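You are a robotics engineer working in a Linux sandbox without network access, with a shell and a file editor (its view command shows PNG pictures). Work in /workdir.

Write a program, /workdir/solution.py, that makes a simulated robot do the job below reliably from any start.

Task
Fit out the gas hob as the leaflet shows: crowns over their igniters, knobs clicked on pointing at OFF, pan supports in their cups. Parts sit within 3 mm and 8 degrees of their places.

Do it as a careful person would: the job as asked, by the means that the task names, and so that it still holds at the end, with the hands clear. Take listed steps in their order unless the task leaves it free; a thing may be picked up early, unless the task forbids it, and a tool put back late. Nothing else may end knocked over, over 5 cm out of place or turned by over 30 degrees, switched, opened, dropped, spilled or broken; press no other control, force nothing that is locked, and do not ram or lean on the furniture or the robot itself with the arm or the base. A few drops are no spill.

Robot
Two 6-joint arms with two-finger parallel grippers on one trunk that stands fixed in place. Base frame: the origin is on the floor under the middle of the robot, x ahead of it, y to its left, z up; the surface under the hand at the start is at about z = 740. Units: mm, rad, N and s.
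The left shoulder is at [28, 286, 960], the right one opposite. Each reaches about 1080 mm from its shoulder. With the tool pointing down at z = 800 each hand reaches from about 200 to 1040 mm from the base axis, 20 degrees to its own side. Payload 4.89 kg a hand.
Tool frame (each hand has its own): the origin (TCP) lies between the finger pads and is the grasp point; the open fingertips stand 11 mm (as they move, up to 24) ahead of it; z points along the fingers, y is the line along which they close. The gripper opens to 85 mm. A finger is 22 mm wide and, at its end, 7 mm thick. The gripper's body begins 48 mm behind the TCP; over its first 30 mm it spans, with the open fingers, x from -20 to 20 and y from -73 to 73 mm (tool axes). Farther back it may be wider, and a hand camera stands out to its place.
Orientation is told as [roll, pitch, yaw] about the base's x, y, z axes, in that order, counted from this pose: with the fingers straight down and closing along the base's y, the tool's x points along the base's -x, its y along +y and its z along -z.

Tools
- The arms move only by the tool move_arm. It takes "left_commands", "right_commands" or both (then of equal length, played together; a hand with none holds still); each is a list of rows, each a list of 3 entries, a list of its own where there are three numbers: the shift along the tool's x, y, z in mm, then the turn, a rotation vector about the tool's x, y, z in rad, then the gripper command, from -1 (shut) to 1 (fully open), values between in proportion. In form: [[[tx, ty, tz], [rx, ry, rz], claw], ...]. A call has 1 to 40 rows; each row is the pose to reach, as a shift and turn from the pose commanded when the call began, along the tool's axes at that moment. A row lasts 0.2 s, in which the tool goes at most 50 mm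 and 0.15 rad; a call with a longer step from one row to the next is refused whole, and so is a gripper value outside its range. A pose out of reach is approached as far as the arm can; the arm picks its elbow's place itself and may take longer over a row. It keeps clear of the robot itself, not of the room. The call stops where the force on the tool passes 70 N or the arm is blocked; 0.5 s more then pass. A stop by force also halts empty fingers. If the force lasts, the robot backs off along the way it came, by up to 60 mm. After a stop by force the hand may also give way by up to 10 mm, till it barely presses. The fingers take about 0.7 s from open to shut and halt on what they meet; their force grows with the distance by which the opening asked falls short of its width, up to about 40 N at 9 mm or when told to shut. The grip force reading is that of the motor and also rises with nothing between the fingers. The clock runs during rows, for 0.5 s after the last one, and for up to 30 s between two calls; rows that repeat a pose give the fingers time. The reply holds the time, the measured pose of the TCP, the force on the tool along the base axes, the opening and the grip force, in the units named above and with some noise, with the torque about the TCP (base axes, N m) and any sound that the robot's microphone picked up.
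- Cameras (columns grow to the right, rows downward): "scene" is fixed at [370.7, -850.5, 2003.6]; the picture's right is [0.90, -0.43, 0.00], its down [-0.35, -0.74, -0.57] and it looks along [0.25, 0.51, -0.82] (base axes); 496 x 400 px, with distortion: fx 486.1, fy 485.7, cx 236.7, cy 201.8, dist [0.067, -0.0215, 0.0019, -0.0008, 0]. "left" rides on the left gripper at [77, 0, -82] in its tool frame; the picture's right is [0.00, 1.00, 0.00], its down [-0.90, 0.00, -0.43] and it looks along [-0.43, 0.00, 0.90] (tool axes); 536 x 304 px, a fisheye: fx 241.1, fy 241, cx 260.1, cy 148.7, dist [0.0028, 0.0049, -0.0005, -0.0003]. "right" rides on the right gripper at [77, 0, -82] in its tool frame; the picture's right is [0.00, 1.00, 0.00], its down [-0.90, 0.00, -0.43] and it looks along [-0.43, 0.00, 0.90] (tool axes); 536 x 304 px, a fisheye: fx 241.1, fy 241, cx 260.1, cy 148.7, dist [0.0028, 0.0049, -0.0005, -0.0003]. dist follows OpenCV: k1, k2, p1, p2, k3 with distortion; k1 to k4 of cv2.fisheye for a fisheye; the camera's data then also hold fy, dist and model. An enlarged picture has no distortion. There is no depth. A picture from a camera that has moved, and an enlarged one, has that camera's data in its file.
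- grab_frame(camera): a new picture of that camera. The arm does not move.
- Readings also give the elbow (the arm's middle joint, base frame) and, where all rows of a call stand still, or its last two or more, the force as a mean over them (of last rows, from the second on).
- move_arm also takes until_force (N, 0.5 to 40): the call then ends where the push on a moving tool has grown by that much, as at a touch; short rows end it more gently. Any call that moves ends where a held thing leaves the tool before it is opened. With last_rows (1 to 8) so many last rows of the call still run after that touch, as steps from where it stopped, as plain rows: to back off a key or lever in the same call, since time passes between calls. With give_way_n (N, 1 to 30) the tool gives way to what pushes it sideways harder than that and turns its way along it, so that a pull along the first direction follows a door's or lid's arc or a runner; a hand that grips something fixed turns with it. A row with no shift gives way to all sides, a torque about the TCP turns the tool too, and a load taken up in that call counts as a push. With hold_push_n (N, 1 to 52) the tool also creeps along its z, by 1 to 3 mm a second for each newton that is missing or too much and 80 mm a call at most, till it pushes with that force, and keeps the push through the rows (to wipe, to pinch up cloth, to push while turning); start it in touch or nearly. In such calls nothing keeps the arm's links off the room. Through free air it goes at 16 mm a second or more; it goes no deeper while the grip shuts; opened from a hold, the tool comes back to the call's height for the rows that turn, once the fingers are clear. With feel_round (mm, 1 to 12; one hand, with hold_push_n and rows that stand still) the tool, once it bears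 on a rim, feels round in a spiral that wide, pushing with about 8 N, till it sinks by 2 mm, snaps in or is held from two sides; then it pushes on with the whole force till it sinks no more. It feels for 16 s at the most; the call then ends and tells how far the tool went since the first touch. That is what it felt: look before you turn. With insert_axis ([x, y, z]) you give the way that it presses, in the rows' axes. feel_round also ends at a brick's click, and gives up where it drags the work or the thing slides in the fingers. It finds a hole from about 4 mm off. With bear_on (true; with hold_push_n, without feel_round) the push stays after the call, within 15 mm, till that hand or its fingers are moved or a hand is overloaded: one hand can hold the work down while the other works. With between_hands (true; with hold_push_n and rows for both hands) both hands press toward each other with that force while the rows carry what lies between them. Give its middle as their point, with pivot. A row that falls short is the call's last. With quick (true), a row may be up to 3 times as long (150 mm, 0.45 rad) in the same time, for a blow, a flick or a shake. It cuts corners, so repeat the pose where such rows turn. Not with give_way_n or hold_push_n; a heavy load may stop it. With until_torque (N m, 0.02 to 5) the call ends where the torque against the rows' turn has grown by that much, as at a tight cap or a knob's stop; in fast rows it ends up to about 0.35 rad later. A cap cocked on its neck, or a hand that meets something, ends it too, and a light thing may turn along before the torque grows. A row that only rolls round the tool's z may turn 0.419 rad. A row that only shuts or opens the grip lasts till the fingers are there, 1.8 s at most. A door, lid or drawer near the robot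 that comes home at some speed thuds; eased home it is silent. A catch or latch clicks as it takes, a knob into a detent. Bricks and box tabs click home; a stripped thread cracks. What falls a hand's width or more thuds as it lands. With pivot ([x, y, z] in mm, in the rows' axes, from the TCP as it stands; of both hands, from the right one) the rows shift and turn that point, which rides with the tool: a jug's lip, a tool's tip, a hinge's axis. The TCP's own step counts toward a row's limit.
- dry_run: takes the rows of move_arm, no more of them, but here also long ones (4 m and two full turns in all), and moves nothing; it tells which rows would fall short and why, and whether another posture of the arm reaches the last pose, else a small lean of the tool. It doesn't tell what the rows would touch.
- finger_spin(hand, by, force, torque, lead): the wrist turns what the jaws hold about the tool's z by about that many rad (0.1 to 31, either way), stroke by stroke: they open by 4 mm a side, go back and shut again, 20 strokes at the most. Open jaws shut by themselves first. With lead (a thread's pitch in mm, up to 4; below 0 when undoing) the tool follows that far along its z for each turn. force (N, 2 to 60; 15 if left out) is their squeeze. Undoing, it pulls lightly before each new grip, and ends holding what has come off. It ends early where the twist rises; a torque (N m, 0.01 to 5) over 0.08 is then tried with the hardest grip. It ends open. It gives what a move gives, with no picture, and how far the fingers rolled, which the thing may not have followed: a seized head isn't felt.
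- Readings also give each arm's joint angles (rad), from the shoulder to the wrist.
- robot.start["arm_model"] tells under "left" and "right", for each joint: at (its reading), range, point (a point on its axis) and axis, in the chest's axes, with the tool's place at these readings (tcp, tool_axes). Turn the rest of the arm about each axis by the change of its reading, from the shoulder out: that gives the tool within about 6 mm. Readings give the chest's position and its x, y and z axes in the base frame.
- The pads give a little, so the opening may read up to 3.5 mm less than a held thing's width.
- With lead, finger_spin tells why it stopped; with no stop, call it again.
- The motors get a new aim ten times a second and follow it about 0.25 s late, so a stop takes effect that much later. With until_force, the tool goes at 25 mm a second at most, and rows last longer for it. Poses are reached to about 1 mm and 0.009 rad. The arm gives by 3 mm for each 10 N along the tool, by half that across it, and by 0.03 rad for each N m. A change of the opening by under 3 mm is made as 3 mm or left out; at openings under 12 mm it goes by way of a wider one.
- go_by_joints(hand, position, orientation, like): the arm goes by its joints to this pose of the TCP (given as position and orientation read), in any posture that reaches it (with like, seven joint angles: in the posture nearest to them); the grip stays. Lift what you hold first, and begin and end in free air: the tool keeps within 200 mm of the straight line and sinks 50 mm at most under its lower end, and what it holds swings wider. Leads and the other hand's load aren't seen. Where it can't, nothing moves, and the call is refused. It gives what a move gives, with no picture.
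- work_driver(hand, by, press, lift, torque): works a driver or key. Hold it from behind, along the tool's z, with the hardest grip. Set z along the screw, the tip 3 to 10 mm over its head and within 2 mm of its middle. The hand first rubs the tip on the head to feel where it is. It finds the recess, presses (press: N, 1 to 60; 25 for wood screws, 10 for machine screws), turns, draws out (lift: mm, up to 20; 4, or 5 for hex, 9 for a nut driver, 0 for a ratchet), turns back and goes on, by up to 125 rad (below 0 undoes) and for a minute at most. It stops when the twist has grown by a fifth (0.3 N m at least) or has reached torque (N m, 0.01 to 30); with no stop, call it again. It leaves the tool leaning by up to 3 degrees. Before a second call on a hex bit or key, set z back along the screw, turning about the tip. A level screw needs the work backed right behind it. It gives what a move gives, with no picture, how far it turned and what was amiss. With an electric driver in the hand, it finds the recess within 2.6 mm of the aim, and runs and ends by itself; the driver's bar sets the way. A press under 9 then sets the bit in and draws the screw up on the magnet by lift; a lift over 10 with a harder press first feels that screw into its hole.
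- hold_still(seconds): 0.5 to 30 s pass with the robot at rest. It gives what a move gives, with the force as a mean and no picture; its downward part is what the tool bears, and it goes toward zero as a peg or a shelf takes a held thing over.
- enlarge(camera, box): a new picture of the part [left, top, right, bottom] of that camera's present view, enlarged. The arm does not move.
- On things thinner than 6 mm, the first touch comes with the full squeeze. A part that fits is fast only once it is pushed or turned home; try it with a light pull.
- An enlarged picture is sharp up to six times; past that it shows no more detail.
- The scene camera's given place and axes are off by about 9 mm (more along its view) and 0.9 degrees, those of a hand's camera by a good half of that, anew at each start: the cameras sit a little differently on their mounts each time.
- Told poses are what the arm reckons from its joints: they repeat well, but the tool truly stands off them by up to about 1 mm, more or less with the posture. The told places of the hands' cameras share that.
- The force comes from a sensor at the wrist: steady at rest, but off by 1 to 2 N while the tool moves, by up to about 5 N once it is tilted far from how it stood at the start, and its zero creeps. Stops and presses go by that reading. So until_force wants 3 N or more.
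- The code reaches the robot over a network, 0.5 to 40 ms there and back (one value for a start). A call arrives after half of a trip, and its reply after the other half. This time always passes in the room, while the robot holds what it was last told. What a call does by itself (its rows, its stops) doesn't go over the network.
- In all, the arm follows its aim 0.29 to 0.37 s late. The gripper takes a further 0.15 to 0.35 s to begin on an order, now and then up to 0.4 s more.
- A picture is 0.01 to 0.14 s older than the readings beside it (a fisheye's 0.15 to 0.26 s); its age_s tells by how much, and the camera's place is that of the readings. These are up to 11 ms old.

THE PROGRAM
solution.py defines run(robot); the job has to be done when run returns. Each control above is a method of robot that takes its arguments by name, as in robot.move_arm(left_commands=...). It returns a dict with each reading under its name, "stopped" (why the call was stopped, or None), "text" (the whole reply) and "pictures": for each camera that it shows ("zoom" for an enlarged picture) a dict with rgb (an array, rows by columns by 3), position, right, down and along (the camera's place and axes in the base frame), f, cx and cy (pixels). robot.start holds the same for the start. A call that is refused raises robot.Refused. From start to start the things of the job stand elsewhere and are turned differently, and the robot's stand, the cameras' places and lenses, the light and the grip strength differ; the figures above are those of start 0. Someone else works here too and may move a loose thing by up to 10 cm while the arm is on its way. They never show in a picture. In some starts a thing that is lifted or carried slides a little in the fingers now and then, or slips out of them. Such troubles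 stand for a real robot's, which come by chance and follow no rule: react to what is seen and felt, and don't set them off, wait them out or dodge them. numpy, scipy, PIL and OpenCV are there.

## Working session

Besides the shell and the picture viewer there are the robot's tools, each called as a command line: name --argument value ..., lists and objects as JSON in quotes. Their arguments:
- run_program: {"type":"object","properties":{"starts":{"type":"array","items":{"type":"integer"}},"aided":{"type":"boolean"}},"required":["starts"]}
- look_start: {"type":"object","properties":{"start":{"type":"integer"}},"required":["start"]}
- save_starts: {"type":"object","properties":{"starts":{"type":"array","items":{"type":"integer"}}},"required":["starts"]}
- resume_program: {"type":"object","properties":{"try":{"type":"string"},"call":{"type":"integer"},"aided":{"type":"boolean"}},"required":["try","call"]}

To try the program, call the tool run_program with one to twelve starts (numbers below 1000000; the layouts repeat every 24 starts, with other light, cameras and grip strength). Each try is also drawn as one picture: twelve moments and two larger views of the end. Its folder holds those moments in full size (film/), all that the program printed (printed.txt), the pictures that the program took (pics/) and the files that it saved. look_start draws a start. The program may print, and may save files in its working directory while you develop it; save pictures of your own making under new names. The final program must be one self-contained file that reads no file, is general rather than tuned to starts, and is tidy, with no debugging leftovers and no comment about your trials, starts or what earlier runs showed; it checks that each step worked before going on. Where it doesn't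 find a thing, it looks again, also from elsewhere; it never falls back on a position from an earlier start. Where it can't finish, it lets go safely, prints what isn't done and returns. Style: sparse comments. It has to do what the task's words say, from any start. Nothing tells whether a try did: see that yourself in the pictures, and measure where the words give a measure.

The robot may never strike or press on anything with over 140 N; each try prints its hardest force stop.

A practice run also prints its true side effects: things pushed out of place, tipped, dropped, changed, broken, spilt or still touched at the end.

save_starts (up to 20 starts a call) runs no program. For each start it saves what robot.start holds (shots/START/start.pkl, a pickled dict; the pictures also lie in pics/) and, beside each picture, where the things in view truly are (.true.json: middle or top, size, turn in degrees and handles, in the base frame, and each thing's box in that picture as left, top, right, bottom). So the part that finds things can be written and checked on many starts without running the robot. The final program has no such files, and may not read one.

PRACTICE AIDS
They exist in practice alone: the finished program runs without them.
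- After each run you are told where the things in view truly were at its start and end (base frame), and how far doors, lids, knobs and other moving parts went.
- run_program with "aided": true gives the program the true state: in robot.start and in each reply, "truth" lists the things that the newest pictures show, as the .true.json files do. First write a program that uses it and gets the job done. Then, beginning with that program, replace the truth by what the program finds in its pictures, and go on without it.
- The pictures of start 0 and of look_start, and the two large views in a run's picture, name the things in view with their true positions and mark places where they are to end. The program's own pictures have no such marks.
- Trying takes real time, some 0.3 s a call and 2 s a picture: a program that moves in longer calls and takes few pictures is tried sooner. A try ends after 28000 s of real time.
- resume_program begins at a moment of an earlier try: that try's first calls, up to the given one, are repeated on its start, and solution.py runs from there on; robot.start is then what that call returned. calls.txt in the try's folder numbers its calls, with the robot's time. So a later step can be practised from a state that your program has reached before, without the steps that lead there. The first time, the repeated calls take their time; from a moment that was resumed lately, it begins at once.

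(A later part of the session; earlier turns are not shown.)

```bash
cd /workdir; python3 -c "
import pickle,numpy as np,cv2
for g in range(3):
  ims=[]
  for s in range(g*12,g*12+12):
    d=pickle.load(open(f'shots/{s}/start.pkl','rb'))
    im=d['pictures']['scene']['rgb'].copy()
    cv2.putText(im,str(s),(5,25),0,0.9,(255,255,0),2)
    ims.append(cv2.resize(im,(496,400)))
  M=np.vstack([np.hstack(ims[i*4:i*4+4]) for i in range(3)])
  cv2.imwrite(f'v/scenes{g}.png',M[...,::-1])
for s in range(40):
    d=pickle.load(open(f'shots/{s}/start.pkl','rb'))
    p=d['pictures']
    print(s,p['scene']['position'],p['scene']['f'],p['scene']['rgb'].shape,p['left']['f'],p['left']['rgb'].shape,p['left']['model'],p['right']['f'],p['right']['cx'],p['right']['cy'],p['right']['position']-d['right_position'],p['right']['along'],d['left_position'])
"
```

```text
0 [ 370.7 -850.5 2003.6] 486.1 (400, 496, 3) 241.1 (304, 536, 3) fisheye 241.1 260.1 148.7 [-76.7  -0.4  82.2] [ 4.292e-01 -6.000e-04 -9.032e-01] [534.7, 167.4, 1065.8]
1 [ 538.2 -892.9 1494.3] 480.8 (400, 496, 3) 241.1 (304, 536, 3) fisheye 241.1 260.1 148.7 [-77.3  -0.1  82.4] [ 4.288e-01  7.000e-04 -9.034e-01] [592.1, 248.6, 1012.5]
2 [ 369.9 -869.9 1992.5] 515.4 (400, 496, 3) 241.1 (304, 536, 3) fisheye 241.1 260.1 148.7 [-76.9  -0.4  82.5] [ 0.4306 -0.0024 -0.9026] [530.8, 179.4, 1106.0]
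3 [ 356.   479.7 1802.1] 314.8 (400, 496, 3) 241.1 (304, 536, 3) fisheye 241.1 260.1 148.7 [-76.8   0.1  82.1] [ 4.305e-01  6.000e-04 -9.027e-01] [523.2, 199.6, 1070.3]
4 [ 460.2 -776.3 1495.7] 421.8 (400, 496, 3) 241.1 (304, 536, 3) fisheye 241.1 260.1 148.7 [-76.8  -0.3  82.2] [ 0.4314  0.0019 -0.9022] [670.8, 395.7, 1066.9]
5 [   97.7 -1177.6  2184.4] 542.8 (400, 496, 3) 241.1 (304, 536, 3) fisheye 241.1 260.1 148.7 [-76.8  -0.5  82.4] [ 4.302e-01 -6.000e-04 -9.028e-01] [527.5, 287.5, 1036.5]
6 [ 621.4 -625.2 1768.3] 386.1 (400, 496, 3) 241.1 (304, 536, 3) fisheye 241.1 260.1 148.7 [-76.5  -0.3  82.3] [ 4.306e-01 -7.000e-04 -9.025e-01] [589.6, 218.1, 1100.9]
7 [ 458.9 -885.8 1502.9] 467.6 (400, 496, 3) 241.1 (304, 536, 3) fisheye 241.1 260.1 148.7 [-77.4   0.4  82.6] [ 0.4304 -0.001  -0.9026] [611.8, 315.4, 1092.1]
8 [  58.  -687.4 1919.8] 542.8 (400, 496, 3) 241.1 (304, 536, 3) fisheye 241.1 260.1 148.7 [-77.1  -0.3  82.3] [ 4.322e-01 -3.000e-04 -9.018e-01] [526.0, 195.8, 1091.9]
9 [ 390.  -675.  1682.9] 402.5 (400, 496, 3) 241.1 (304, 536, 3) fisheye 241.1 260.1 148.7 [-76.6   0.   82.2] [ 0.4294 -0.0021 -0.9031] [632.7, 222.6, 1099.9]
10 [ 342.9 -834.6 2049. ] 542.8 (400, 496, 3) 241.1 (304, 536, 3) fisheye 241.1 260.1 148.7 [-76.8  -0.3  82.4] [ 0.4279  0.     -0.9038] [579.8, 224.1, 1069.5]
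11 [ 398.9 -757.8 1527.8] 437.7 (400, 496, 3) 241.1 (304, 536, 3) fisheye 241.1 260.1 148.7 [-76.7  -0.2  82.1] [ 0.4304  0.0016 -0.9026] [581.2, 243.1, 1018.9]
12 [  22.4 -548.3 2315.8] 542.8 (400, 496, 3) 241.1 (304, 536, 3) fisheye 241.1 260.1 148.7 [-76.7  -0.6  82.2] [ 4.319e-01  9.000e-04 -9.019e-01] [436.7, 540.8, 1027.2]
13 [ 433.5  191.8 1918.2] 459.6 (400, 496, 3) 241.1 (304, 536, 3) fisheye 241.1 260.1 148.7 [-76.8  -0.1  82.3] [ 0.4299 -0.0022 -0.9029] [580.7, 223.1, 1087.9]
14 [ 315.3 -837.3 2067.9] 464.3 (400, 496, 3) 241.1 (304, 536, 3) fisheye 241.1 260.1 148.7 [-76.7  -0.3  82.4] [ 0.4308  0.0016 -0.9024] [543.2, 140.0, 1089.1]
15 [ 304.6 -997.3 1888.7] 542.8 (400, 496, 3) 241.1 (304, 536, 3) fisheye 241.1 260.1 148.7 [-76.8   0.5  82.6] [ 4.293e-01  6.000e-04 -9.031e-01] [620.2, 219.1, 1084.5]
16 [ 502.6 -656.  1749.2] 377.3 (400, 496, 3) 241.1 (304, 536, 3) fisheye 241.1 260.1 148.7 [-77.2   0.1  82.1] [ 4.321e-01 -6.000e-04 -9.018e-01] [554.3, 231.0, 1043.8]
17 [ 466.3 -696.9 1812.2] 384.4 (400, 496, 3) 241.1 (304, 536, 3) fisheye 241.1 260.1 148.7 [-77.7   0.   82.3] [ 4.317e-01  6.000e-04 -9.020e-01] [519.3, 212.2, 1027.0]
18 [ 400.  -888.2 2057.3] 486.6 (400, 496, 3) 241.1 (304, 536, 3) fisheye 241.1 260.1 148.7 [-76.8  -0.3  81.9] [ 0.4327 -0.0023 -0.9016] [590.2, 189.2, 1016.7]
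19 [ 279.5 -793.  2019.7] 525.5 (400, 496, 3) 241.1 (304, 536, 3) fisheye 241.1 260.1 148.7 [-76.2  -0.5  82.5] [ 4.299e-01  2.000e-04 -9.029e-01] [597.3, 289.7, 1059.5]
20 [ 188.7 -865.4 1953.4] 542.8 (400, 496, 3) 241.1 (304, 536, 3) fisheye 241.1 260.1 148.7 [-76.4   0.2  82.4] [ 4.294e-01  9.000e-04 -9.031e-01] [536.0, 163.8, 1014.5]
21 [ 551.9 -655.6 1731.6] 410.2 (400, 496, 3) 241.1 (304, 536, 3) fisheye 241.1 260.1 148.7 [-76.9  -0.5  82.5] [ 0.431  -0.001  -0.9023] [641.6, 251.3, 1070.7]
22 [  -25.5 -1116.2  2170.2] 542.8 (400, 496, 3) 241.1 (304, 536, 3) fisheye 241.1 260.1 148.7 [-77.   -0.6  82.3] [ 4.301e-01  7.000e-04 -9.028e-01] [647.2, 249.7, 1068.0]
23 [ 541.7  286.2 1985.3] 310.5 (400, 496, 3) 241.1 (304, 536, 3) fisheye 241.1 260.1 148.7 [-76.8   0.5  82.4] [ 4.286e-01  1.000e-04 -9.035e-01] [602.4, 170.3, 1092.8]
24 [  209.3 -1099.   2278.5] 542.8 (400, 496, 3) 241.1 (304, 536, 3) fisheye 241.1 260.1 148.7 [-76.7   0.5  82.2] [ 4.309e-01 -1.000e-04 -9.025e-01] [522.4, 203.1, 1050.9]
25 [  201.5 -1311.9  2070.9] 542.8 (400, 496, 3) 241.1 (304, 536, 3) fisheye 241.1 260.1 148.7 [-76.9   0.   82.2] [ 0.4316 -0.0024 -0.9021] [536.0, 164.1, 1007.0]
26 [ 385.7 -527.4 1781. ] 413.6 (400, 496, 3) 241.1 (304, 536, 3) fisheye 241.1 260.1 148.7 [-77.3  -0.4  82.7] [ 4.293e-01 -4.000e-04 -9.032e-01] [534.2, 167.4, 1108.0]
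27 [  421.8 -1011.4  1900.7] 542.8 (400, 496, 3) 241.1 (304, 536, 3) fisheye 241.1 260.1 148.7 [-76.4  -0.3  82.5] [ 4.284e-01  7.000e-04 -9.036e-01] [636.0, 247.2, 1031.8]
28 [ 488.5 -581.6 1736.3] 351.6 (400, 496, 3) 241.1 (304, 536, 3) fisheye 241.1 260.1 148.7 [-77.2  -0.5  82.3] [ 4.305e-01  8.000e-04 -9.026e-01] [533.4, 341.6, 1029.9]
29 [ 308.3 -663.5 1676.8] 394.2 (400, 496, 3) 241.1 (304, 536, 3) fisheye 241.1 260.1 148.7 [-76.6  -0.4  82.5] [ 4.303e-01 -5.000e-04 -9.027e-01] [593.2, 204.5, 1096.6]
30 [ 620.9 -720.8 1671.2] 358.9 (400, 496, 3) 241.1 (304, 536, 3) fisheye 241.1 260.1 148.7 [-77.1  -0.3  82.4] [ 4.297e-01  7.000e-04 -9.030e-01] [502.2, 248.3, 1085.7]
31 [ 136.2 -856.4 1936. ] 512.5 (400, 496, 3) 241.1 (304, 536, 3) fisheye 241.1 260.1 148.7 [-76.7   0.2  82.2] [ 0.4299 -0.0013 -0.9029] [666.5, 245.8, 1078.2]
32 [ 546.2 -551.  1780.5] 380.7 (400, 496, 3) 241.1 (304, 536, 3) fisheye 241.1 260.1 148.7 [-77.3  -0.5  82.5] [ 4.305e-01  6.000e-04 -9.026e-01] [624.7, 280.6, 1091.3]
33 [ 263.4 -813.8 1999.5] 542.2 (400, 496, 3) 241.1 (304, 536, 3) fisheye 241.1 260.1 148.7 [-75.9   0.2  82.2] [ 4.312e-01 -4.000e-04 -9.023e-01] [561.6, 211.8, 1091.8]
34 [ 522.6 -779.8 1691.9] 404.7 (400, 496, 3) 241.1 (304, 536, 3) fisheye 241.1 260.1 148.7 [-77.3  -0.2  82.1] [ 4.297e-01  9.000e-04 -9.030e-01] [582.2, 159.7, 1051.5]
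35 [ 289.1 -757.4 1452.8] 423.2 (400, 496, 3) 241.1 (304, 536, 3) fisheye 241.1 260.1 148.7 [-76.4  -0.5  82.4] [ 0.4312  0.0015 -0.9022] [583.6, 333.5, 1049.5]
36 [ 343.4 1025.5 1709.6] 323.8 (400, 496, 3) 241.1 (304, 536, 3) fisheye 241.1 260.1 148.7 [-77.2   0.2  81.9] [ 4.300e-01 -4.000e-04 -9.028e-01] [384.4, 520.1, 1078.2]
37 [ 183.6 -954.  1837.3] 542.8 (400, 496, 3) 241.1 (304, 536, 3) fisheye 241.1 260.1 148.7 [-76.3   0.1  82.4] [ 0.4288 -0.0027 -0.9034] [675.2, 281.1, 1014.6]
38 [ 476.6 -934.9 2047.8] 448.9 (400, 496, 3) 241.1 (304, 536, 3) fisheye 241.1 260.1 148.7 [-76.7   0.5  82.5] [ 4.306e-01 -2.000e-04 -9.026e-01] [542.9, 142.0, 1026.6]
39 [ 341.1 -910.8 1981.4] 513.1 (400, 496, 3) 241.1 (304, 536, 3) fisheye 241.1 260.1 148.7 [-76.9  -0.7  82.6] [ 4.292e-01 -2.000e-04 -9.032e-01] [521.0, 206.7, 1088.6]
```

View /workdir/v/scenes1.png

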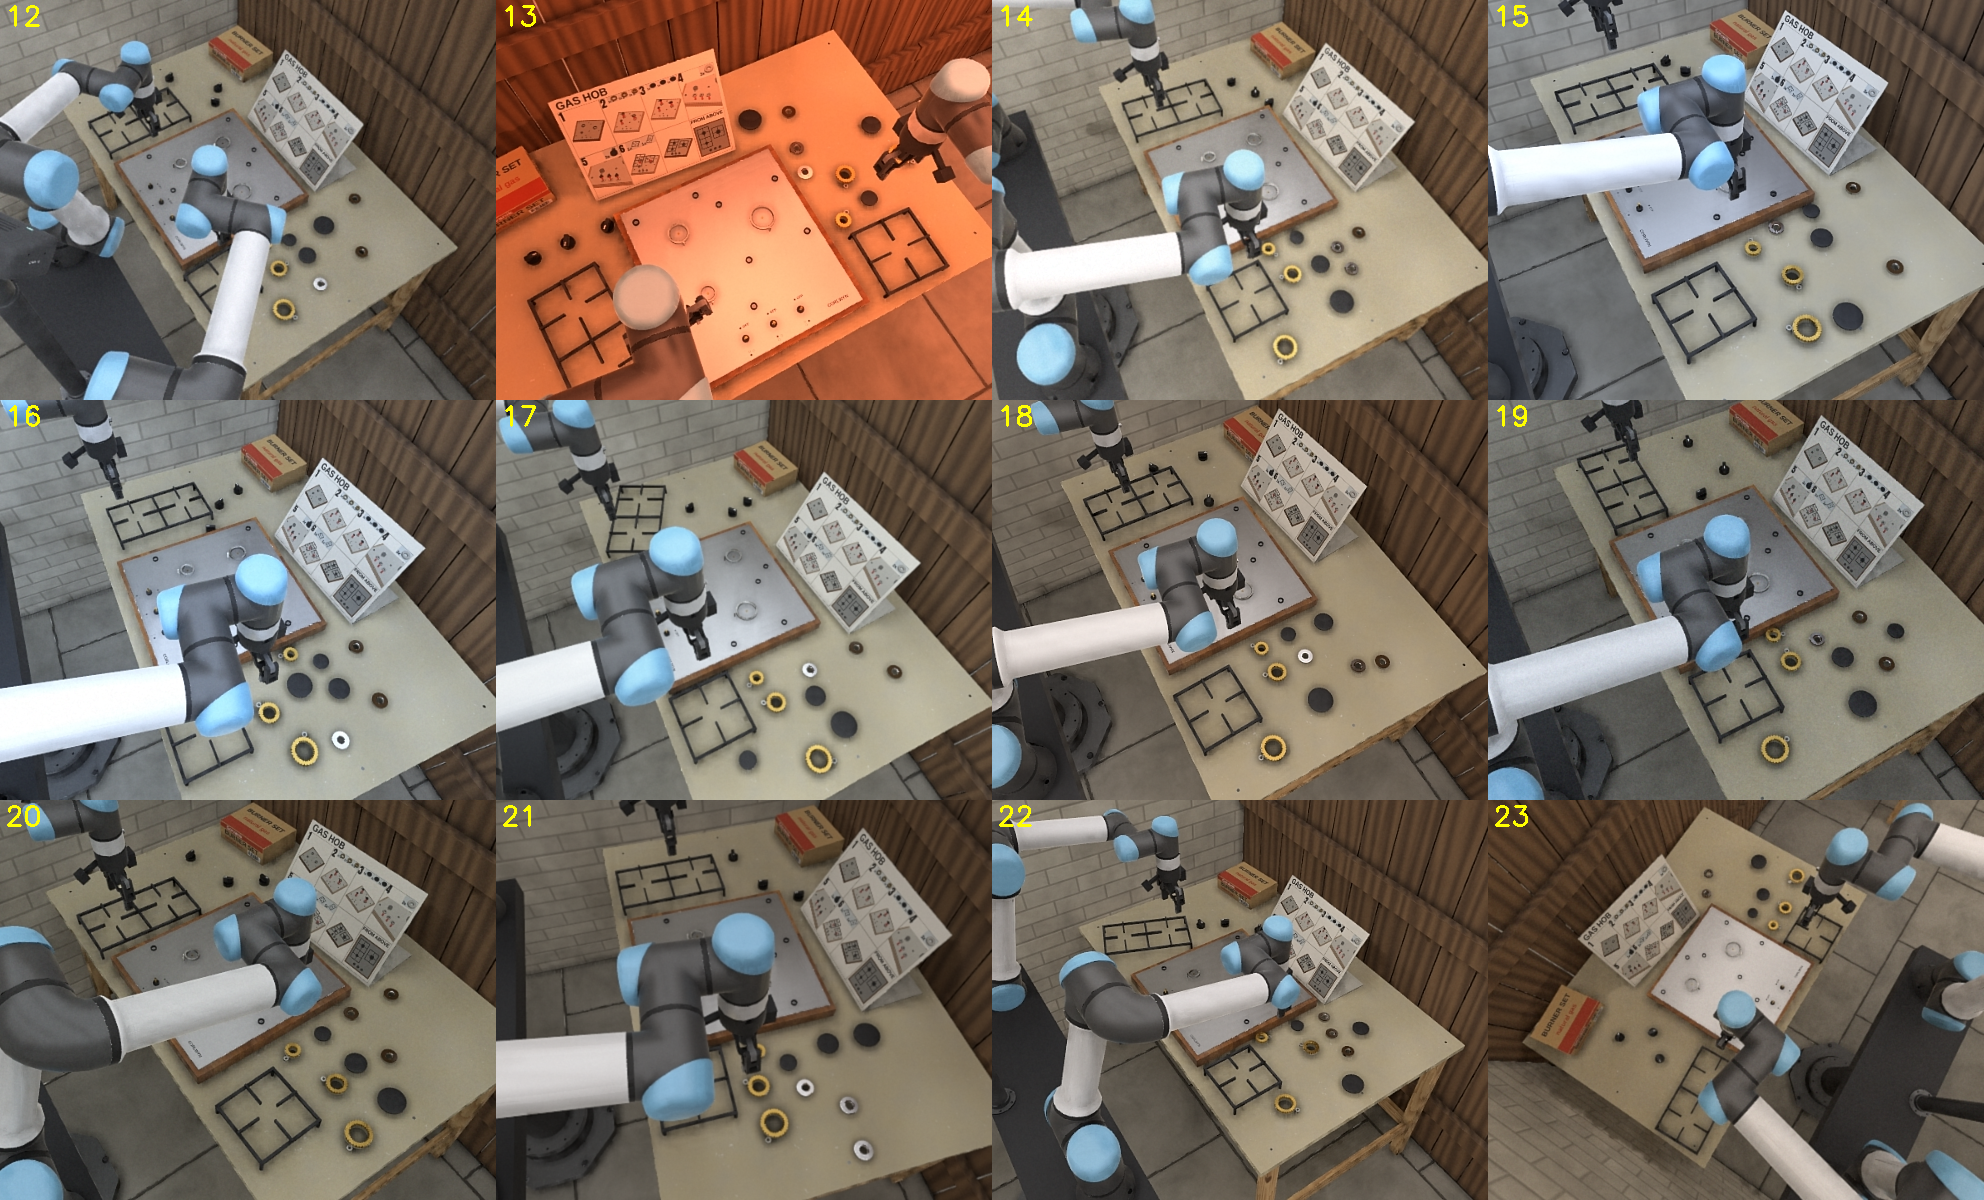

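View /workdir/runs/003_start1/pics/000_scene.png

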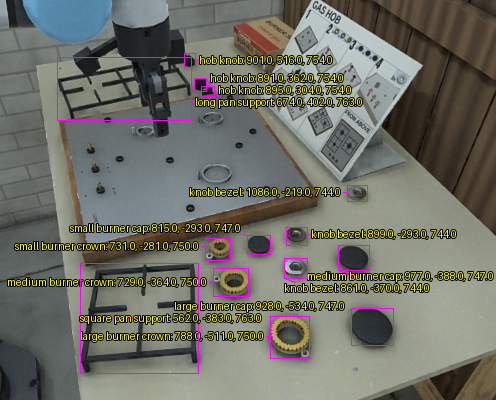

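```bash
cd /workdir; mkdir -p dev; cat > dev/base.py <<'EOF'
import numpy as np, cv2, pickle
from scipy.spatial.transform import Rotation as Rot
R0 = np.diag([-1.0, 1.0, -1.0])
def rpy_R(o): return Rot.from_euler('xyz', o).as_matrix() @ R0
def down(yaw=0.0, pitch=0.0, roll=0.0):
    return Rot.from_euler('xyz', [roll, pitch, yaw]).as_matrix() @ R0
class Bot:
    def __init__(s, robot):
        s.r = robot; s.last = robot.start; s.claw = {'left':1.0,'right':1.0}; s.n=0; s.log=[]
    def pose(s, h): return np.array(s.last[h+'_position'],float), rpy_R(s.last[h+'_orientation'])
    def rows(s, h, p, R, step=45, ang=0.14):
        p0,Rc = s.pose(h)
        d = Rc.T@(np.array(p,float)-p0); rv = Rot.from_matrix(Rc.T@R).as_rotvec()
        n = int(max(1,np.ceil(np.linalg.norm(d)/step), np.ceil(np.linalg.norm(rv)/ang)))
        return [[(d*(i+1)/n).tolist(), (rv*(i+1)/n).tolist(), s.claw[h]] for i in range(n)]
    def go(s, h, p, R=None, step=45, claw=None, extra=0, **kw):
        if R is None: R = s.pose(h)[1]
        if claw is not None: s.claw[h]=claw
        rows = s.rows(h,p,R,step)
        rows += [rows[-1]]*extra
        s.last = s.r.move_arm(**{h+'_commands':rows[:40]}, **kw)
        L=s.last
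        print('go',h,np.round(p,1),'->',L[h+'_position'],L[h+'_orientation'],'F',L[h+'_ft_force'],'w',L[h+'_width'],L['stopped'],'t',L['time'])
        return s.last
    def save(s, name, pic, h=None):
        d=dict(pic); 
        if h: d['tcp']=s.pose(h)
        pickle.dump(d,open(name+'.pkl','wb'))
        cv2.imwrite(name+'.png',pic['rgb'][...,::-1])
    def snap(s, name, cam):
        r=s.r.grab_frame(camera=cam); s.save(name,r['pictures'][cam],cam if cam!='scene' else None); return r['pictures'][cam]
    def zoom(s, name, cam, box):
        r=s.r.enlarge(camera=cam, box=[int(b) for b in box]); s.save(name,r['pictures']['zoom'],cam if cam!='scene' else None); return r['pictures']['zoom']
EOF
cat > dev/e1.py <<'EOF'
def run(robot):
    b=Bot(robot)
    r=b.go('right',[600,-450,1050],down())
    print(r['text']); print({k:list(v.keys()) for k,v in r['pictures'].items()}); print(r.keys())
    b.go('left',[800,40,1000],down(pitch=-0.5))
    b.snap('leaf','left')
    z=b.zoom('leafz','left',[130,0,400,200]); print({k:(v if k!='rgb' else v.shape) for k,v in z.items()})
    r=robot.grab_frame(camera='left'); print(r['text'], r.keys())
    b.go('left',[650,40,1050],down(pitch=0.44))
    b.snap('hob','left')
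    z=b.zoom('hobz','left',[130,50,400,250]); print({k:(v if k!='rgb' else v.shape) for k,v in z.items()})
    b.go('left',[550,400,1050],down())
    b.snap('scene','scene')
    z=b.zoom('scz','scene',[260,30,390,190]); print({k:(v if k!='rgb' else v.shape) for k,v in z.items()})
EOF
cat dev/base.py dev/e1.py > solution.py
```

```text
(no output)
```

run_program --starts '[0]' --aided true

```text
start 0: the program ran to its end; ended at 8 s after 11 calls; force stops 0; side effects: none; picture: runs/004_start0/film.png
truly, at the start (base frame, mm): small burner crown middle [748.0, -269.0, 750.0], turned -154.0 degrees; small burner cap middle [867.0, -317.0, 747.0], turned -68.0 degrees; medium burner crown middle [729.0, -361.0, 750.0], turned 98.0 degrees; medium burner cap middle [1021.0, -440.0, 747.0], turned -167.0 degrees; large burner crown middle [570.0, -496.0, 750.0], turned 23.0 degrees; large burner cap middle [895.0, -519.0, 747.0], turned 106.0 degrees; knob bezel middle [974.0, -335.0, 744.0], turned 141.0 degrees; knob bezel middle [852.0, -393.0, 744.0], turned 30.0 degrees; knob bezel middle [739.0, -475.0, 744.0], turned -112.0 degrees; long pan support middle [631.0, 403.0, 763.0], turned -90.0 degrees; square pan support middle [574.0, -338.0, 763.0], turned -91.0 degrees; hob knob middle [1057.0, 338.0, 754.0], turned 169.0 degrees; hob knob middle [866.0, 382.0, 754.0], turned -102.0 degrees; hob knob middle [917.0, 536.0, 754.0], turned -46.0 degrees
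truly, at the end (base frame, mm): small burner crown middle [748.0, -269.0, 750.0], turned -154.0 degrees; small burner cap middle [867.0, -317.0, 747.0], turned -68.0 degrees; medium burner crown middle [729.0, -361.0, 750.0], turned 98.0 degrees; medium burner cap middle [1021.0, -440.0, 747.0], turned -167.0 degrees; large burner crown middle [570.0, -496.0, 750.0], turned 23.0 degrees; large burner cap middle [895.0, -519.0, 747.0], turned 106.0 degrees; knob bezel middle [974.0, -335.0, 744.0], turned 141.0 degrees; knob bezel middle [852.0, -393.0, 744.0], turned 30.0 degrees; knob bezel middle [739.0, -475.0, 744.0], turned -112.0 degrees; long pan support middle [631.0, 403.0, 763.0], turned -90.0 degrees; square pan support middle [574.0, -338.0, 763.0], turned -91.0 degrees; hob knob middle [1057.0, 338.0, 754.0], turned 169.0 degrees; hob knob middle [866.0, 382.0, 754.0], turned -102.0 degrees; hob knob middle [917.0, 536.0, 754.0], turned -46.0 degrees
ght [ 600 -450 1050] -> [599.6, -450.3, 1050.2] [0.004, -0.002, 0.0] F [0.1, 0.1, 0.0] w 85.0 None t 1.6
time: 1.6
left_position: [534.8, 167.3, 1065.8]
left_orientation: [-0.002, -0.002, -0.002]
left_ft_force: [-0.4, -0.3, 0.3]
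left_wrist_torque: [0.03, -0.06, -0.01]
left_width: 85.0
left_grasp_force: 0.1
left_joint angles: [0.237, 0.084, 0.0, 1.681, 1.766, 1.571, 0.236]
left_elbow: [93.0, 404.9, 1383.2]
right_position: [599.6, -450.3, 1050.2]
right_orientation: [0.004, -0.002, 0.0]
right_ft_force: [0.1, 0.1, 0.0]
right_wrist_torque: [-0.02, 0.06, -0.01]
right_width: 85.0
right_grasp_force: 0.0
right_joint angles: [-0.309, 0.098, 0.0, 1.705, 1.806, 1.567, -0.307]
right_elbow: [101.9, -426.1, 1383.1]
right joints allow a turn about the tool's z of: [3.316, -2.618]
chest position: [0.1, -0.2, 959.9]
chest axes: [[1.0, -0.0001, 0.0], [0.0001, 1.0, 0.0], [0.0, 0.0, 1.0]]
{}
dict_keys(['stopped', 'text', 'time', 'left_position', 'left_orientation', 'left_ft_force', 'left_wrist_torque', 'left_width', 'left_grasp_force', 'left_joint angles', 'left_elbow', 'right_position', 'right_orientation', 'right_ft_force', 'right_wrist_torque', 'right_width', 'right_grasp_force', 'right_joint angles', 'right_elbow', "right joints allow a turn about the tool's z of", 'chest position', 'chest axes', 'truth', 'pictures'])
go left [ 800   40 1000] -> [799.6, 40.3, 999.2] [0.005, -0.496, 0.002] F [1.5, -1.3, 0.6] w 85.0 None t 3.7
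{'position': array([ 692.5,   40.3, 1033.9]), 'right': array([-0.0039,  1.    ,  0.0035]), 'down': array([ 5.902e-01, -5.000e-04,  8.073e-01]), 'along': array([ 0.8073,  0.0052, -0.5902]), 'f': 364.6, 'cx': 255.3, 'cy': 372.4, 'age_s': 0.212, 'rgb': (536, 536, 3)}
taken dict_keys(['stopped', 'text', 'taken', 'truth', 'pictures'])
go left [ 650   40 1050] -> [650.3, 41.3, 1050.6] [-0.007, 0.429, -0.004] F [-1.6, 1.4, -0.5] w 85.0 None t 5.8
{'position': array([ 613.4,   42.7, 1156.1]), 'right': array([ 0.0013,  1.    , -0.0064]), 'down': array([ 0.9999, -0.0012,  0.0131]), 'along': array([ 0.0131, -0.0064, -0.9999]), 'f': 398.9, 'cx': 255.6, 'cy': 264.8, 'age_s': 0.199, 'rgb': (536, 536, 3)}
go left [ 550  400 1050] -> [550.0, 400.2, 1051.0] [-0.002, 0.009, -0.003] F [0.2, 0.2, -0.5] w 85.0 None t 8.4
{'position': array([ 370.7, -850.5, 2003.6]), 'right': array([ 0.9022, -0.4313,  0.    ]), 'down': array([-0.3543, -0.7412, -0.5702]), 'along': array([ 0.2459,  0.5144, -0.8215]), 'f': 1204.2, 'cx': 30.3, 'cy': 423.4, 'age_s': 0.041, 'rgb': (394, 496, 3)}
```

```bash
cd /workdir; ls -R runs/004_start0 | head -60; cat runs/004_start0/calls.txt; python3 -c "
import cv2,numpy as np
d='runs/004_start0/'
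import glob
f=lambda n: cv2.imread(glob.glob(d+'**/'+n,recursive=True)[0])
a=[f('leafz.png'),f('hobz.png')]
cv2.imwrite('v/a.png',cv2.resize(np.hstack(a),None,fx=1.7,fy=1.7,interpolation=cv2.INTER_CUBIC))
cv2.imwrite('v/b.png',cv2.resize(np.hstack([f('leaf.png'),f('hob.png')]),None,fx=1.7,fy=1.7,interpolation=cv2.INTER_CUBIC))
"
```

```text
runs/004_start0:
calls.txt
film
film.png
hob.pkl
hob.png
hobz.pkl
hobz.png
leaf.pkl
leaf.png
leafz.pkl
leafz.png
pics
printed.txt
scene.pkl
scene.png
scz.pkl
scz.png
solution.py

runs/004_start0/film:
00_0s.png
01_0s.png
02_6s.png
03_6s.png
04_6s.png
05_6s.png
06_8s.png
07_8s.png
08_8s.png
09_8s.png
10_8s.png
11_8s.png

runs/004_start0/pics:
000_left.json
000_left.png
000_right.json
000_right.png
000_scene.json
000_scene.png
003_left.json
003_left.png
004_zoom.json
004_zoom.png
005_left.json
005_left.png
008_left.json
008_left.png
009_zoom.json
009_zoom.png
011_scene.json
011_scene.png
012_zoom.json
012_zoom.png
1 1.6 s move_arm
2 3.7 s move_arm
3 3.7 s grab_frame
4 3.7 s enlarge
5 3.8 s grab_frame
6 5.8 s move_arm
7 5.8 s grab_frame
8 5.8 s enlarge
9 8.4 s move_arm
10 8.4 s grab_frame
11 8.5 s enlarge
```

View /workdir/v/a.png

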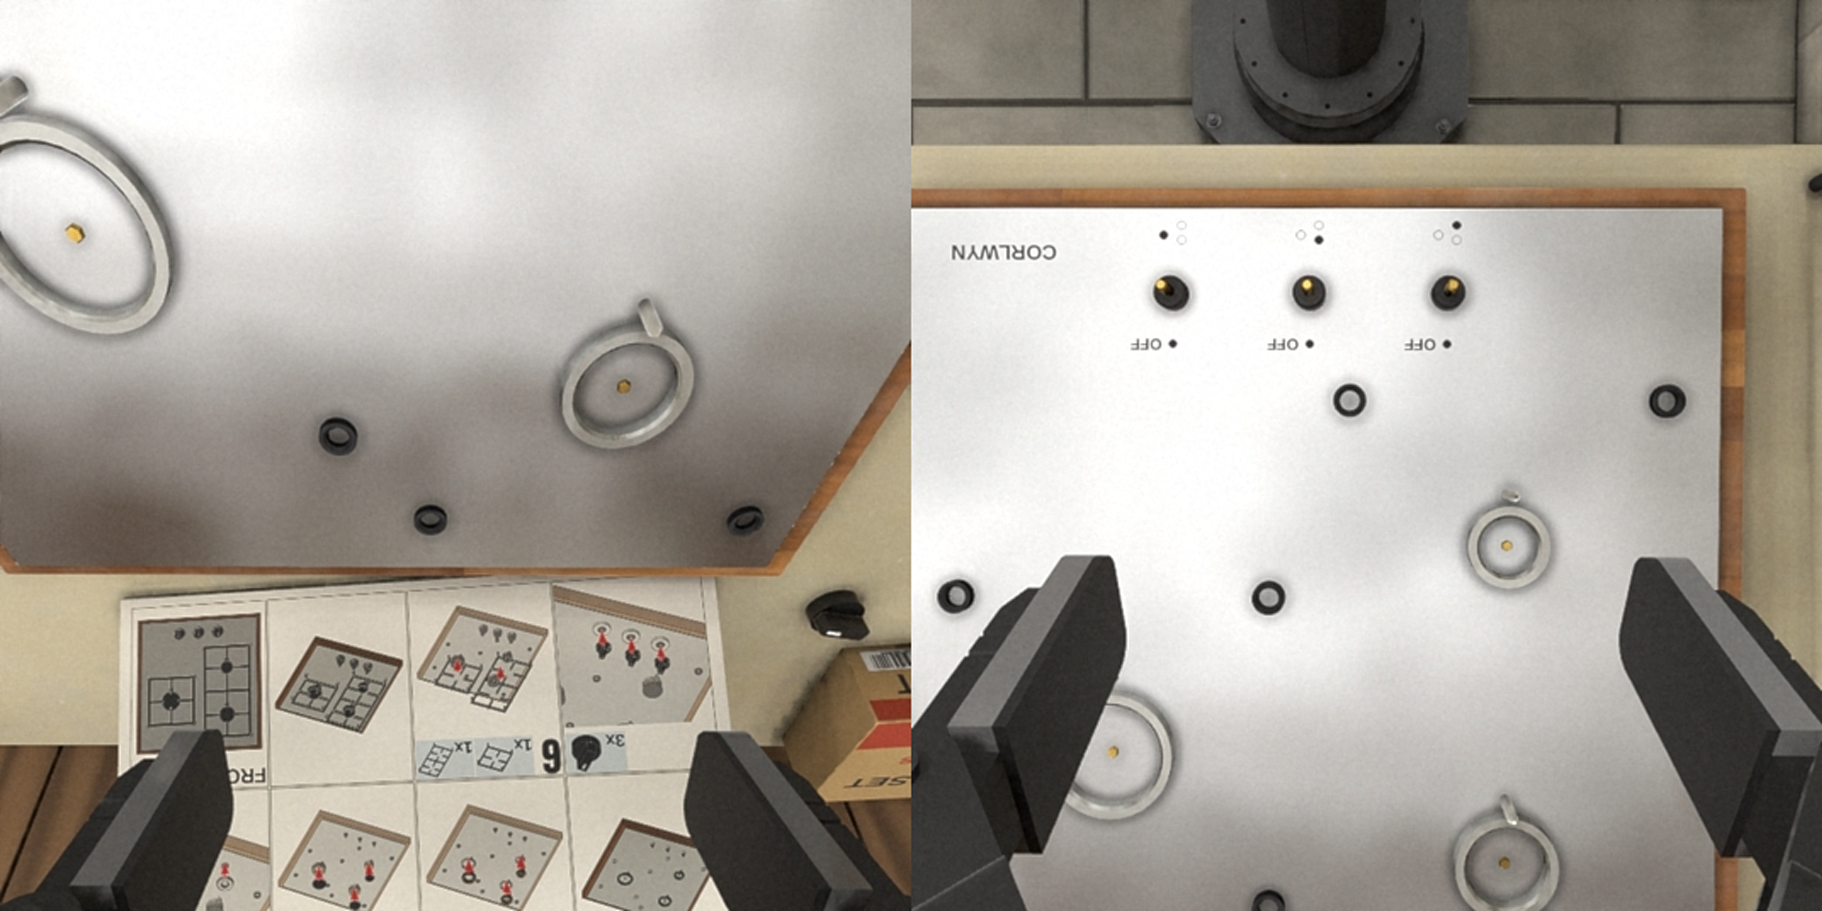

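View /workdir/v/b.png

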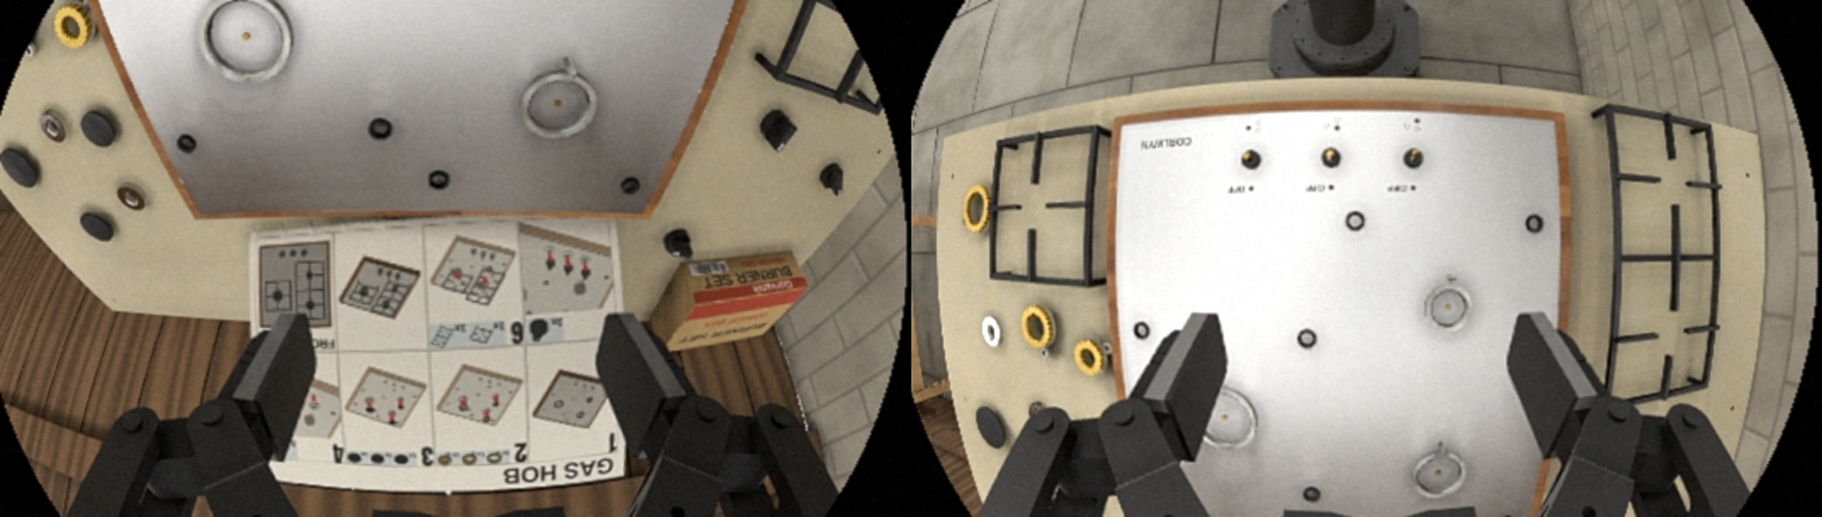

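```bash
cd /workdir; cat >> dev/base.py <<'EOF'
def project(pic, P):
    P=np.atleast_2d(P)-pic['position']
    x,y,z=P@pic['right'],P@pic['down'],P@pic['along']
    if pic.get('model')=='fisheye':
        r=np.hypot(x,y)+1e-9; th=np.arctan2(r,z); k=pic['dist']
        d=th*(1+k[0]*th**2+k[1]*th**4+k[2]*th**6+k[3]*th**8)
        return np.c_[pic['cx']+pic['f']*d*x/r, pic['cy']+pic['fy']*d*y/r]
    a,b=x/z,y/z
    if 'dist' in pic:
        k1,k2,p1,p2,k3=pic['dist']; r2=a*a+b*b; g=1+k1*r2+k2*r2**2+k3*r2**3
        a,b=a*g+2*p1*a*b+p2*(r2+2*a*a), b*g+p1*(r2+2*b*b)+2*p2*a*b
    return np.c_[pic['cx']+pic['f']*a, pic['cy']+pic.get('fy',pic['f'])*b]
CAMT=np.array([77.,0,-82]); CAMA=np.array([-0.43,0,0.9028])
def look(b,h,P,R,dist,back=0):
    "place the camera so that its axis passes through P at dist"
    c=np.array(P,float)-R@CAMA*dist
    b.go(h,c-R@CAMT,R,extra=2)
def zoomat(b,name,h,P,rad):
    p,R=b.pose(h)
    pic=dict(robot_cam[h]); pic['position']=p+R@CAMT; pic['along']=R@CAMA; pic['right']=R[:,1]; pic['down']=np.cross(pic['along'],pic['right'])
    uv=project(pic,P)[0]; r=rad*241/np.linalg.norm(np.array(P)-pic['position'])
    box=[max(0,uv[0]-r),max(0,uv[1]-r),min(536,uv[0]+r),min(304,uv[1]+r)]
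    return b.zoom(name,h,box)
robot_cam={}
EOF
cat > dev/e2.py <<'EOF'
def run(robot):
    b=Bot(robot)
    for h in ('left','right'): robot_cam[h]=robot.start['pictures'][h]
    b.go('right',[600,-450,1050],down())
    b.go('left',[880,60,1000],down(pitch=-0.8),extra=2)
    b.snap('leaf','left')
    b.go('left',[900,60,1040],down(pitch=-0.85),extra=2)
    b.snap('leaf2','left')
    for i in range(4):
        for j in range(2):
            b.zoom(f'lf{i}{j}','left',[130+i*62,50+j*80,130+i*62+100,50+j*80+100])
    b.go('left',[650,200,1000],down())
    # side views
    for nm,P,rad in [('knob',[866,382,754],32)]:
        for k,(yaw,pitch,d) in enumerate([(0,0.44,170),(0,-0.6,170),(-1.2,-0.6,170)]):
            look(b,'left',P,down(yaw=yaw,pitch=pitch),d+20*(pitch<0)); zoomat(b,f'{nm}{k}','left',P,rad)
    b.go('left',[650,200,1000],down())
    for nm,P,rad in [('spin',[525,40,790],30),('seatS',[655,140,785],45),('seatM',[830,140,785],45),('seatL',[770,-60,785],55),('cup',[577,55,785],25)]:
        for k,(yaw,pitch,d) in enumerate([(0,0.44,190),(-1.2,-0.5,220)]):
            look(b,'left',P,down(yaw=yaw,pitch=pitch),d); zoomat(b,f'{nm}{k}','left',P,rad)
    b.go('left',[550,400,1050],down())
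    for nm,P,rad in [('crS',[748,-269,750],40),('crM',[729,-361,750],45),('crL',[570,-496,750],55),('capS',[867,-317,747],35),('capL',[895,-519,747],45),('bez',[852,-393,744],30),('bez2',[739,-475,744],30),('sq',[574,-338,763],130)]:
        for k,(yaw,pitch,d) in enumerate([(0,0.44,190),(0,-0.5,220)]):
            look(b,'right',P,down(yaw=yaw,pitch=pitch),d+(80 if nm=='sq' else 0)); zoomat(b,f'{nm}{k}','right',P,rad)
EOF
cat dev/base.py dev/e2.py > solution.py
cat > dev/mont.py <<'EOF'
import sys,cv2,numpy as np,glob,os
def mont(files,out,cols=4,size=480,label=True):
    ims=[]
    for f in files:
        im=cv2.imread(f) if isinstance(f,str) else f
        s=size/max(im.shape[:2]); im=cv2.resize(im,None,fx=s,fy=s,interpolation=cv2.INTER_AREA if s<1 else cv2.INTER_CUBIC)
        ims.append(im)
    H=max(i.shape[0] for i in ims); W=max(i.shape[1] for i in ims)
    rows=(len(ims)+cols-1)//cols
    M=np.zeros((rows*H,cols*W,3),np.uint8)
    for k,im in enumerate(ims):
        if label and isinstance(files[k],str): cv2.putText(im,os.path.basename(files[k])[:-4],(4,16),0,0.55,(0,0,255),1)
        M[k//cols*H:k//cols*H+im.shape[0],k%cols*W:k%cols*W+im.shape[1]]=im
    cv2.imwrite(out,M)
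if __name__=='__main__':
    mont(sys.argv[4:],sys.argv[1],int(sys.argv[2]),int(sys.argv[3]))
EOF
```

```text
(no output)
```

run_program --starts '[0]'

```text
start 0: the program ran to its end; ended at 91 s after 74 calls; force stops 0; side effects: none; picture: runs/005_start0/film.png
truly, at the start (base frame, mm): small burner crown middle [748.0, -269.0, 750.0], turned -154.0 degrees; small burner cap middle [867.0, -317.0, 747.0], turned -68.0 degrees; medium burner crown middle [729.0, -361.0, 750.0], turned 98.0 degrees; medium burner cap middle [1021.0, -440.0, 747.0], turned -167.0 degrees; large burner crown middle [570.0, -496.0, 750.0], turned 23.0 degrees; large burner cap middle [895.0, -519.0, 747.0], turned 106.0 degrees; knob bezel middle [974.0, -335.0, 744.0], turned 141.0 degrees; knob bezel middle [852.0, -393.0, 744.0], turned 30.0 degrees; knob bezel middle [739.0, -475.0, 744.0], turned -112.0 degrees; long pan support middle [631.0, 403.0, 763.0], turned -90.0 degrees; square pan support middle [574.0, -338.0, 763.0], turned -91.0 degrees; hob knob middle [1057.0, 338.0, 754.0], turned 169.0 degrees; hob knob middle [866.0, 382.0, 754.0], turned -102.0 degrees; hob knob middle [917.0, 536.0, 754.0], turned -46.0 degrees
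truly, at the end (base frame, mm): small burner crown middle [748.0, -269.0, 750.0], turned -154.0 degrees; small burner cap middle [867.0, -317.0, 747.0], turned -68.0 degrees; medium burner crown middle [729.0, -361.0, 750.0], turned 98.0 degrees; medium burner cap middle [1021.0, -440.0, 747.0], turned -167.0 degrees; large burner crown middle [570.0, -496.0, 750.0], turned 23.0 degrees; large burner cap middle [895.0, -519.0, 747.0], turned 106.0 degrees; knob bezel middle [974.0, -335.0, 744.0], turned 141.0 degrees; knob bezel middle [852.0, -393.0, 744.0], turned 30.0 degrees; knob bezel middle [739.0, -475.0, 744.0], turned -112.0 degrees; long pan support middle [631.0, 403.0, 763.0], turned -90.0 degrees; square pan support middle [574.0, -338.0, 763.0], turned -91.0 degrees; hob knob middle [1057.0, 338.0, 754.0], turned 169.0 degrees; hob knob middle [866.0, 382.0, 754.0], turned -102.0 degrees; hob knob middle [917.0, 536.0, 754.0], turned -46.0 degrees
0.1, -0.7] w 85.0 None t 36.7
go left [803.9 -60.  868. ] -> [802.8, -2.9, 870.0] [-0.103, 0.246, -0.272] F [-1.5, 0.7, -0.8] w 85.0 None t 39.2
go left [744.1   6.5 878.9] -> [744.6, 7.3, 879.3] [0.0, -0.501, -1.203] F [-0.9, -0.2, -1.3] w 85.0 None t 42.1
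go left [610.9  55.  868. ] -> [610.8, 54.9, 868.3] [0.0, 0.443, 0.001] F [-2.1, 1.4, -0.4] w 85.0 None t 45.4
go left [551.1 121.5 878.9] -> [550.8, 121.4, 878.8] [0.004, -0.497, -1.201] F [-0.4, -0.4, -0.8] w 85.0 None t 48.6
go left [ 550  400 1050] -> [550.5, 401.0, 1049.7] [-0.006, 0.0, 0.004] F [-0.5, 0.2, -0.4] w 85.0 None t 51.3
go right [ 781.9 -269.   833. ] -> [781.5, -268.7, 832.8] [-0.002, 0.442, 0.002] F [0.7, -0.6, -0.7] w 85.0 None t 53.9
go right [ 676.6 -269.   843.9] -> [677.0, -268.8, 844.5] [0.0, -0.501, -0.005] F [-0.8, 1.1, 1.0] w 85.0 None t 56.4
go right [ 762.9 -361.   833. ] -> [763.0, -361.3, 832.5] [0.002, 0.44, 0.002] F [0.8, -0.8, -1.2] w 85.0 None t 58.9
go right [ 657.6 -361.   843.9] -> [657.4, -360.5, 843.8] [-0.001, -0.502, 0.004] F [-0.8, 0.9, 1.5] w 85.0 None t 61.3
go right [ 603.9 -496.   833. ] -> [603.5, -496.6, 832.9] [0.002, 0.438, 0.0] F [0.5, -0.4, -1.0] w 85.0 None t 63.8
go right [ 498.6 -496.   843.9] -> [499.0, -495.4, 843.7] [-0.005, -0.499, 0.004] F [-0.8, 1.1, 1.1] w 85.0 None t 66.2
go right [ 900.9 -317.   830. ] -> [875.0, -329.6, 830.5] [0.007, 0.379, 0.0] F [0.7, -0.9, -0.6] w 85.0 None t 69.1
go right [ 795.6 -317.   840.9] -> [795.5, -316.7, 841.2] [-0.003, -0.5, -0.002] F [-0.7, 1.3, 0.6] w 85.0 None t 71.7
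go right [ 928.9 -519.   830. ] -> [905.0, -484.4, 832.0] [-0.002, 0.273, -0.002] F [0.5, -0.1, -0.6] w 85.0 None t 73.7
go right [ 823.6 -519.   840.9] -> [823.2, -519.3, 841.2] [0.0, -0.496, 0.005] F [-0.7, 1.0, 0.8] w 85.0 None t 76.1
go right [ 885.9 -393.   827. ] -> [881.8, -401.5, 828.0] [-0.004, 0.37, -0.005] F [1.0, -0.6, -0.6] w 85.0 None t 78.5
go right [ 780.6 -393.   837.9] -> [780.7, -393.4, 838.0] [0.002, -0.503, 0.002] F [-0.6, 0.8, 0.9] w 85.0 None t 81.1
go right [ 772.9 -475.   827. ] -> [773.0, -474.7, 826.5] [0.0, 0.442, -0.002] F [1.2, -1.0, -1.0] w 85.0 None t 83.6
go right [ 667.6 -475.   837.9] -> [667.3, -475.7, 838.5] [0.002, -0.497, 0.002] F [-0.8, 1.1, 0.8] w 85.0 None t 86.0
go right [ 607.5 -338.   926. ] -> [608.0, -338.0, 925.6] [0.002, 0.438, 0.003] F [0.7, -1.1, -0.7] w 85.0 None t 88.5
go right [ 437.8 -338.   903.8] -> [436.8, -337.5, 903.7] [-0.004, -0.499, -0.002] F [-0.4, 1.0, 0.8] w 85.0 None t 91.0
```

```bash
cd /workdir; D=runs/005_start0; grep go $D/printed.txt | head -20; python3 - <<'EOF'
import cv2,sys
sys.path.insert(0,'dev')
from mont import mont
D='runs/005_start0/'
mont([cv2.rotate(cv2.imread(D+f'lf{i}{j}.png'),cv2.ROTATE_180) for j in (1,0) for i in (3,2,1,0)],'v/a.png',4,480)
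EOF
python3 dev/mont.py v/b.png 4 480 $D/knob?.png $D/spin?.png $D/seat??.png $D/cup1.png; python3 dev/mont.py v/c.png 4 480 $D/cr??.png $D/cap??.png $D/bez*.png $D/sq?.png
```

```text
go right [ 600 -450 1050] -> [599.6, -450.3, 1050.2] [0.004, -0.002, 0.0] F [0.1, 0.1, 0.0] w 85.0 None t 1.6
go left [ 880   60 1000] -> [879.5, 60.9, 998.9] [0.005, -0.801, 0.002] F [3.5, -1.0, 0.3] w 85.0 None t 4.5
go left [ 900   60 1040] -> [899.8, 60.2, 1040.3] [-0.002, -0.848, -0.004] F [3.6, -1.3, 0.4] w 85.0 None t 5.9
go left [ 650  200 1000] -> [650.3, 198.9, 1000.9] [-0.005, -0.007, 0.0] F [0.2, -0.2, -0.1] w 85.0 None t 8.3
go left [900. 382. 817.] -> [872.4, 365.5, 833.4] [0.007, 0.396, 0.002] F [-1.5, 1.4, -0.7] w 85.0 None t 10.8
go left [811.6 382.  825.2] -> [811.2, 381.5, 825.4] [0.0, -0.599, 0.0] F [2.6, -0.8, 0.5] w 85.0 None t 13.6
go left [846.3 432.7 825.2] -> [846.6, 432.5, 825.3] [0.0, -0.601, -1.201] F [-1.0, -0.6, -1.0] w 85.0 None t 16.5
go left [ 650  200 1000] -> [650.5, 200.1, 1000.6] [0.001, -0.002, 0.007] F [0.0, 0.0, -0.3] w 85.0 None t 19.1
go left [558.9  40.  873. ] -> [558.2, 39.8, 873.7] [0.002, 0.441, -0.004] F [-1.9, 1.6, -0.5] w 85.0 None t 21.2
go left [499.1 106.5 883.9] -> [499.1, 106.8, 884.0] [-0.003, -0.506, -1.194] F [-0.7, -0.3, -1.1] w 85.0 None t 24.4
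go left [688.9 140.  868. ] -> [689.2, 138.9, 867.2] [0.002, 0.438, -0.005] F [-2.1, 2.0, -0.4] w 85.0 None t 27.7
go left [629.1 206.5 878.9] -> [628.4, 206.4, 879.5] [-0.003, -0.498, -1.194] F [-0.2, -0.3, -0.7] w 85.0 None t 31.0
go left [863.9 140.  868. ] -> [837.1, 146.5, 869.4] [-0.063, 0.342, -0.15] F [-1.9, 1.8, 0.2] w 85.0 None t 33.6
go left [804.1 206.5 878.9] -> [804.3, 207.8, 878.6] [0.002, -0.499, -1.204] F [-0.8, 0.1, -0.7] w 85.0 None t 36.7
go left [803.9 -60.  868. ] -> [802.8, -2.9, 870.0] [-0.103, 0.246, -0.272] F [-1.5, 0.7, -0.8] w 85.0 None t 39.2
go left [744.1   6.5 878.9] -> [744.6, 7.3, 879.3] [0.0, -0.501, -1.203] F [-0.9, -0.2, -1.3] w 85.0 None t 42.1
go left [610.9  55.  868. ] -> [610.8, 54.9, 868.3] [0.0, 0.443, 0.001] F [-2.1, 1.4, -0.4] w 85.0 None t 45.4
go left [551.1 121.5 878.9] -> [550.8, 121.4, 878.8] [0.004, -0.497, -1.201] F [-0.4, -0.4, -0.8] w 85.0 None t 48.6
go left [ 550  400 1050] -> [550.5, 401.0, 1049.7] [-0.006, 0.0, 0.004] F [-0.5, 0.2, -0.4] w 85.0 None t 51.3
go right [ 781.9 -269.   833. ] -> [781.5, -268.7, 832.8] [-0.002, 0.442, 0.002] F [0.7, -0.6, -0.7] w 85.0 None t 53.9
```

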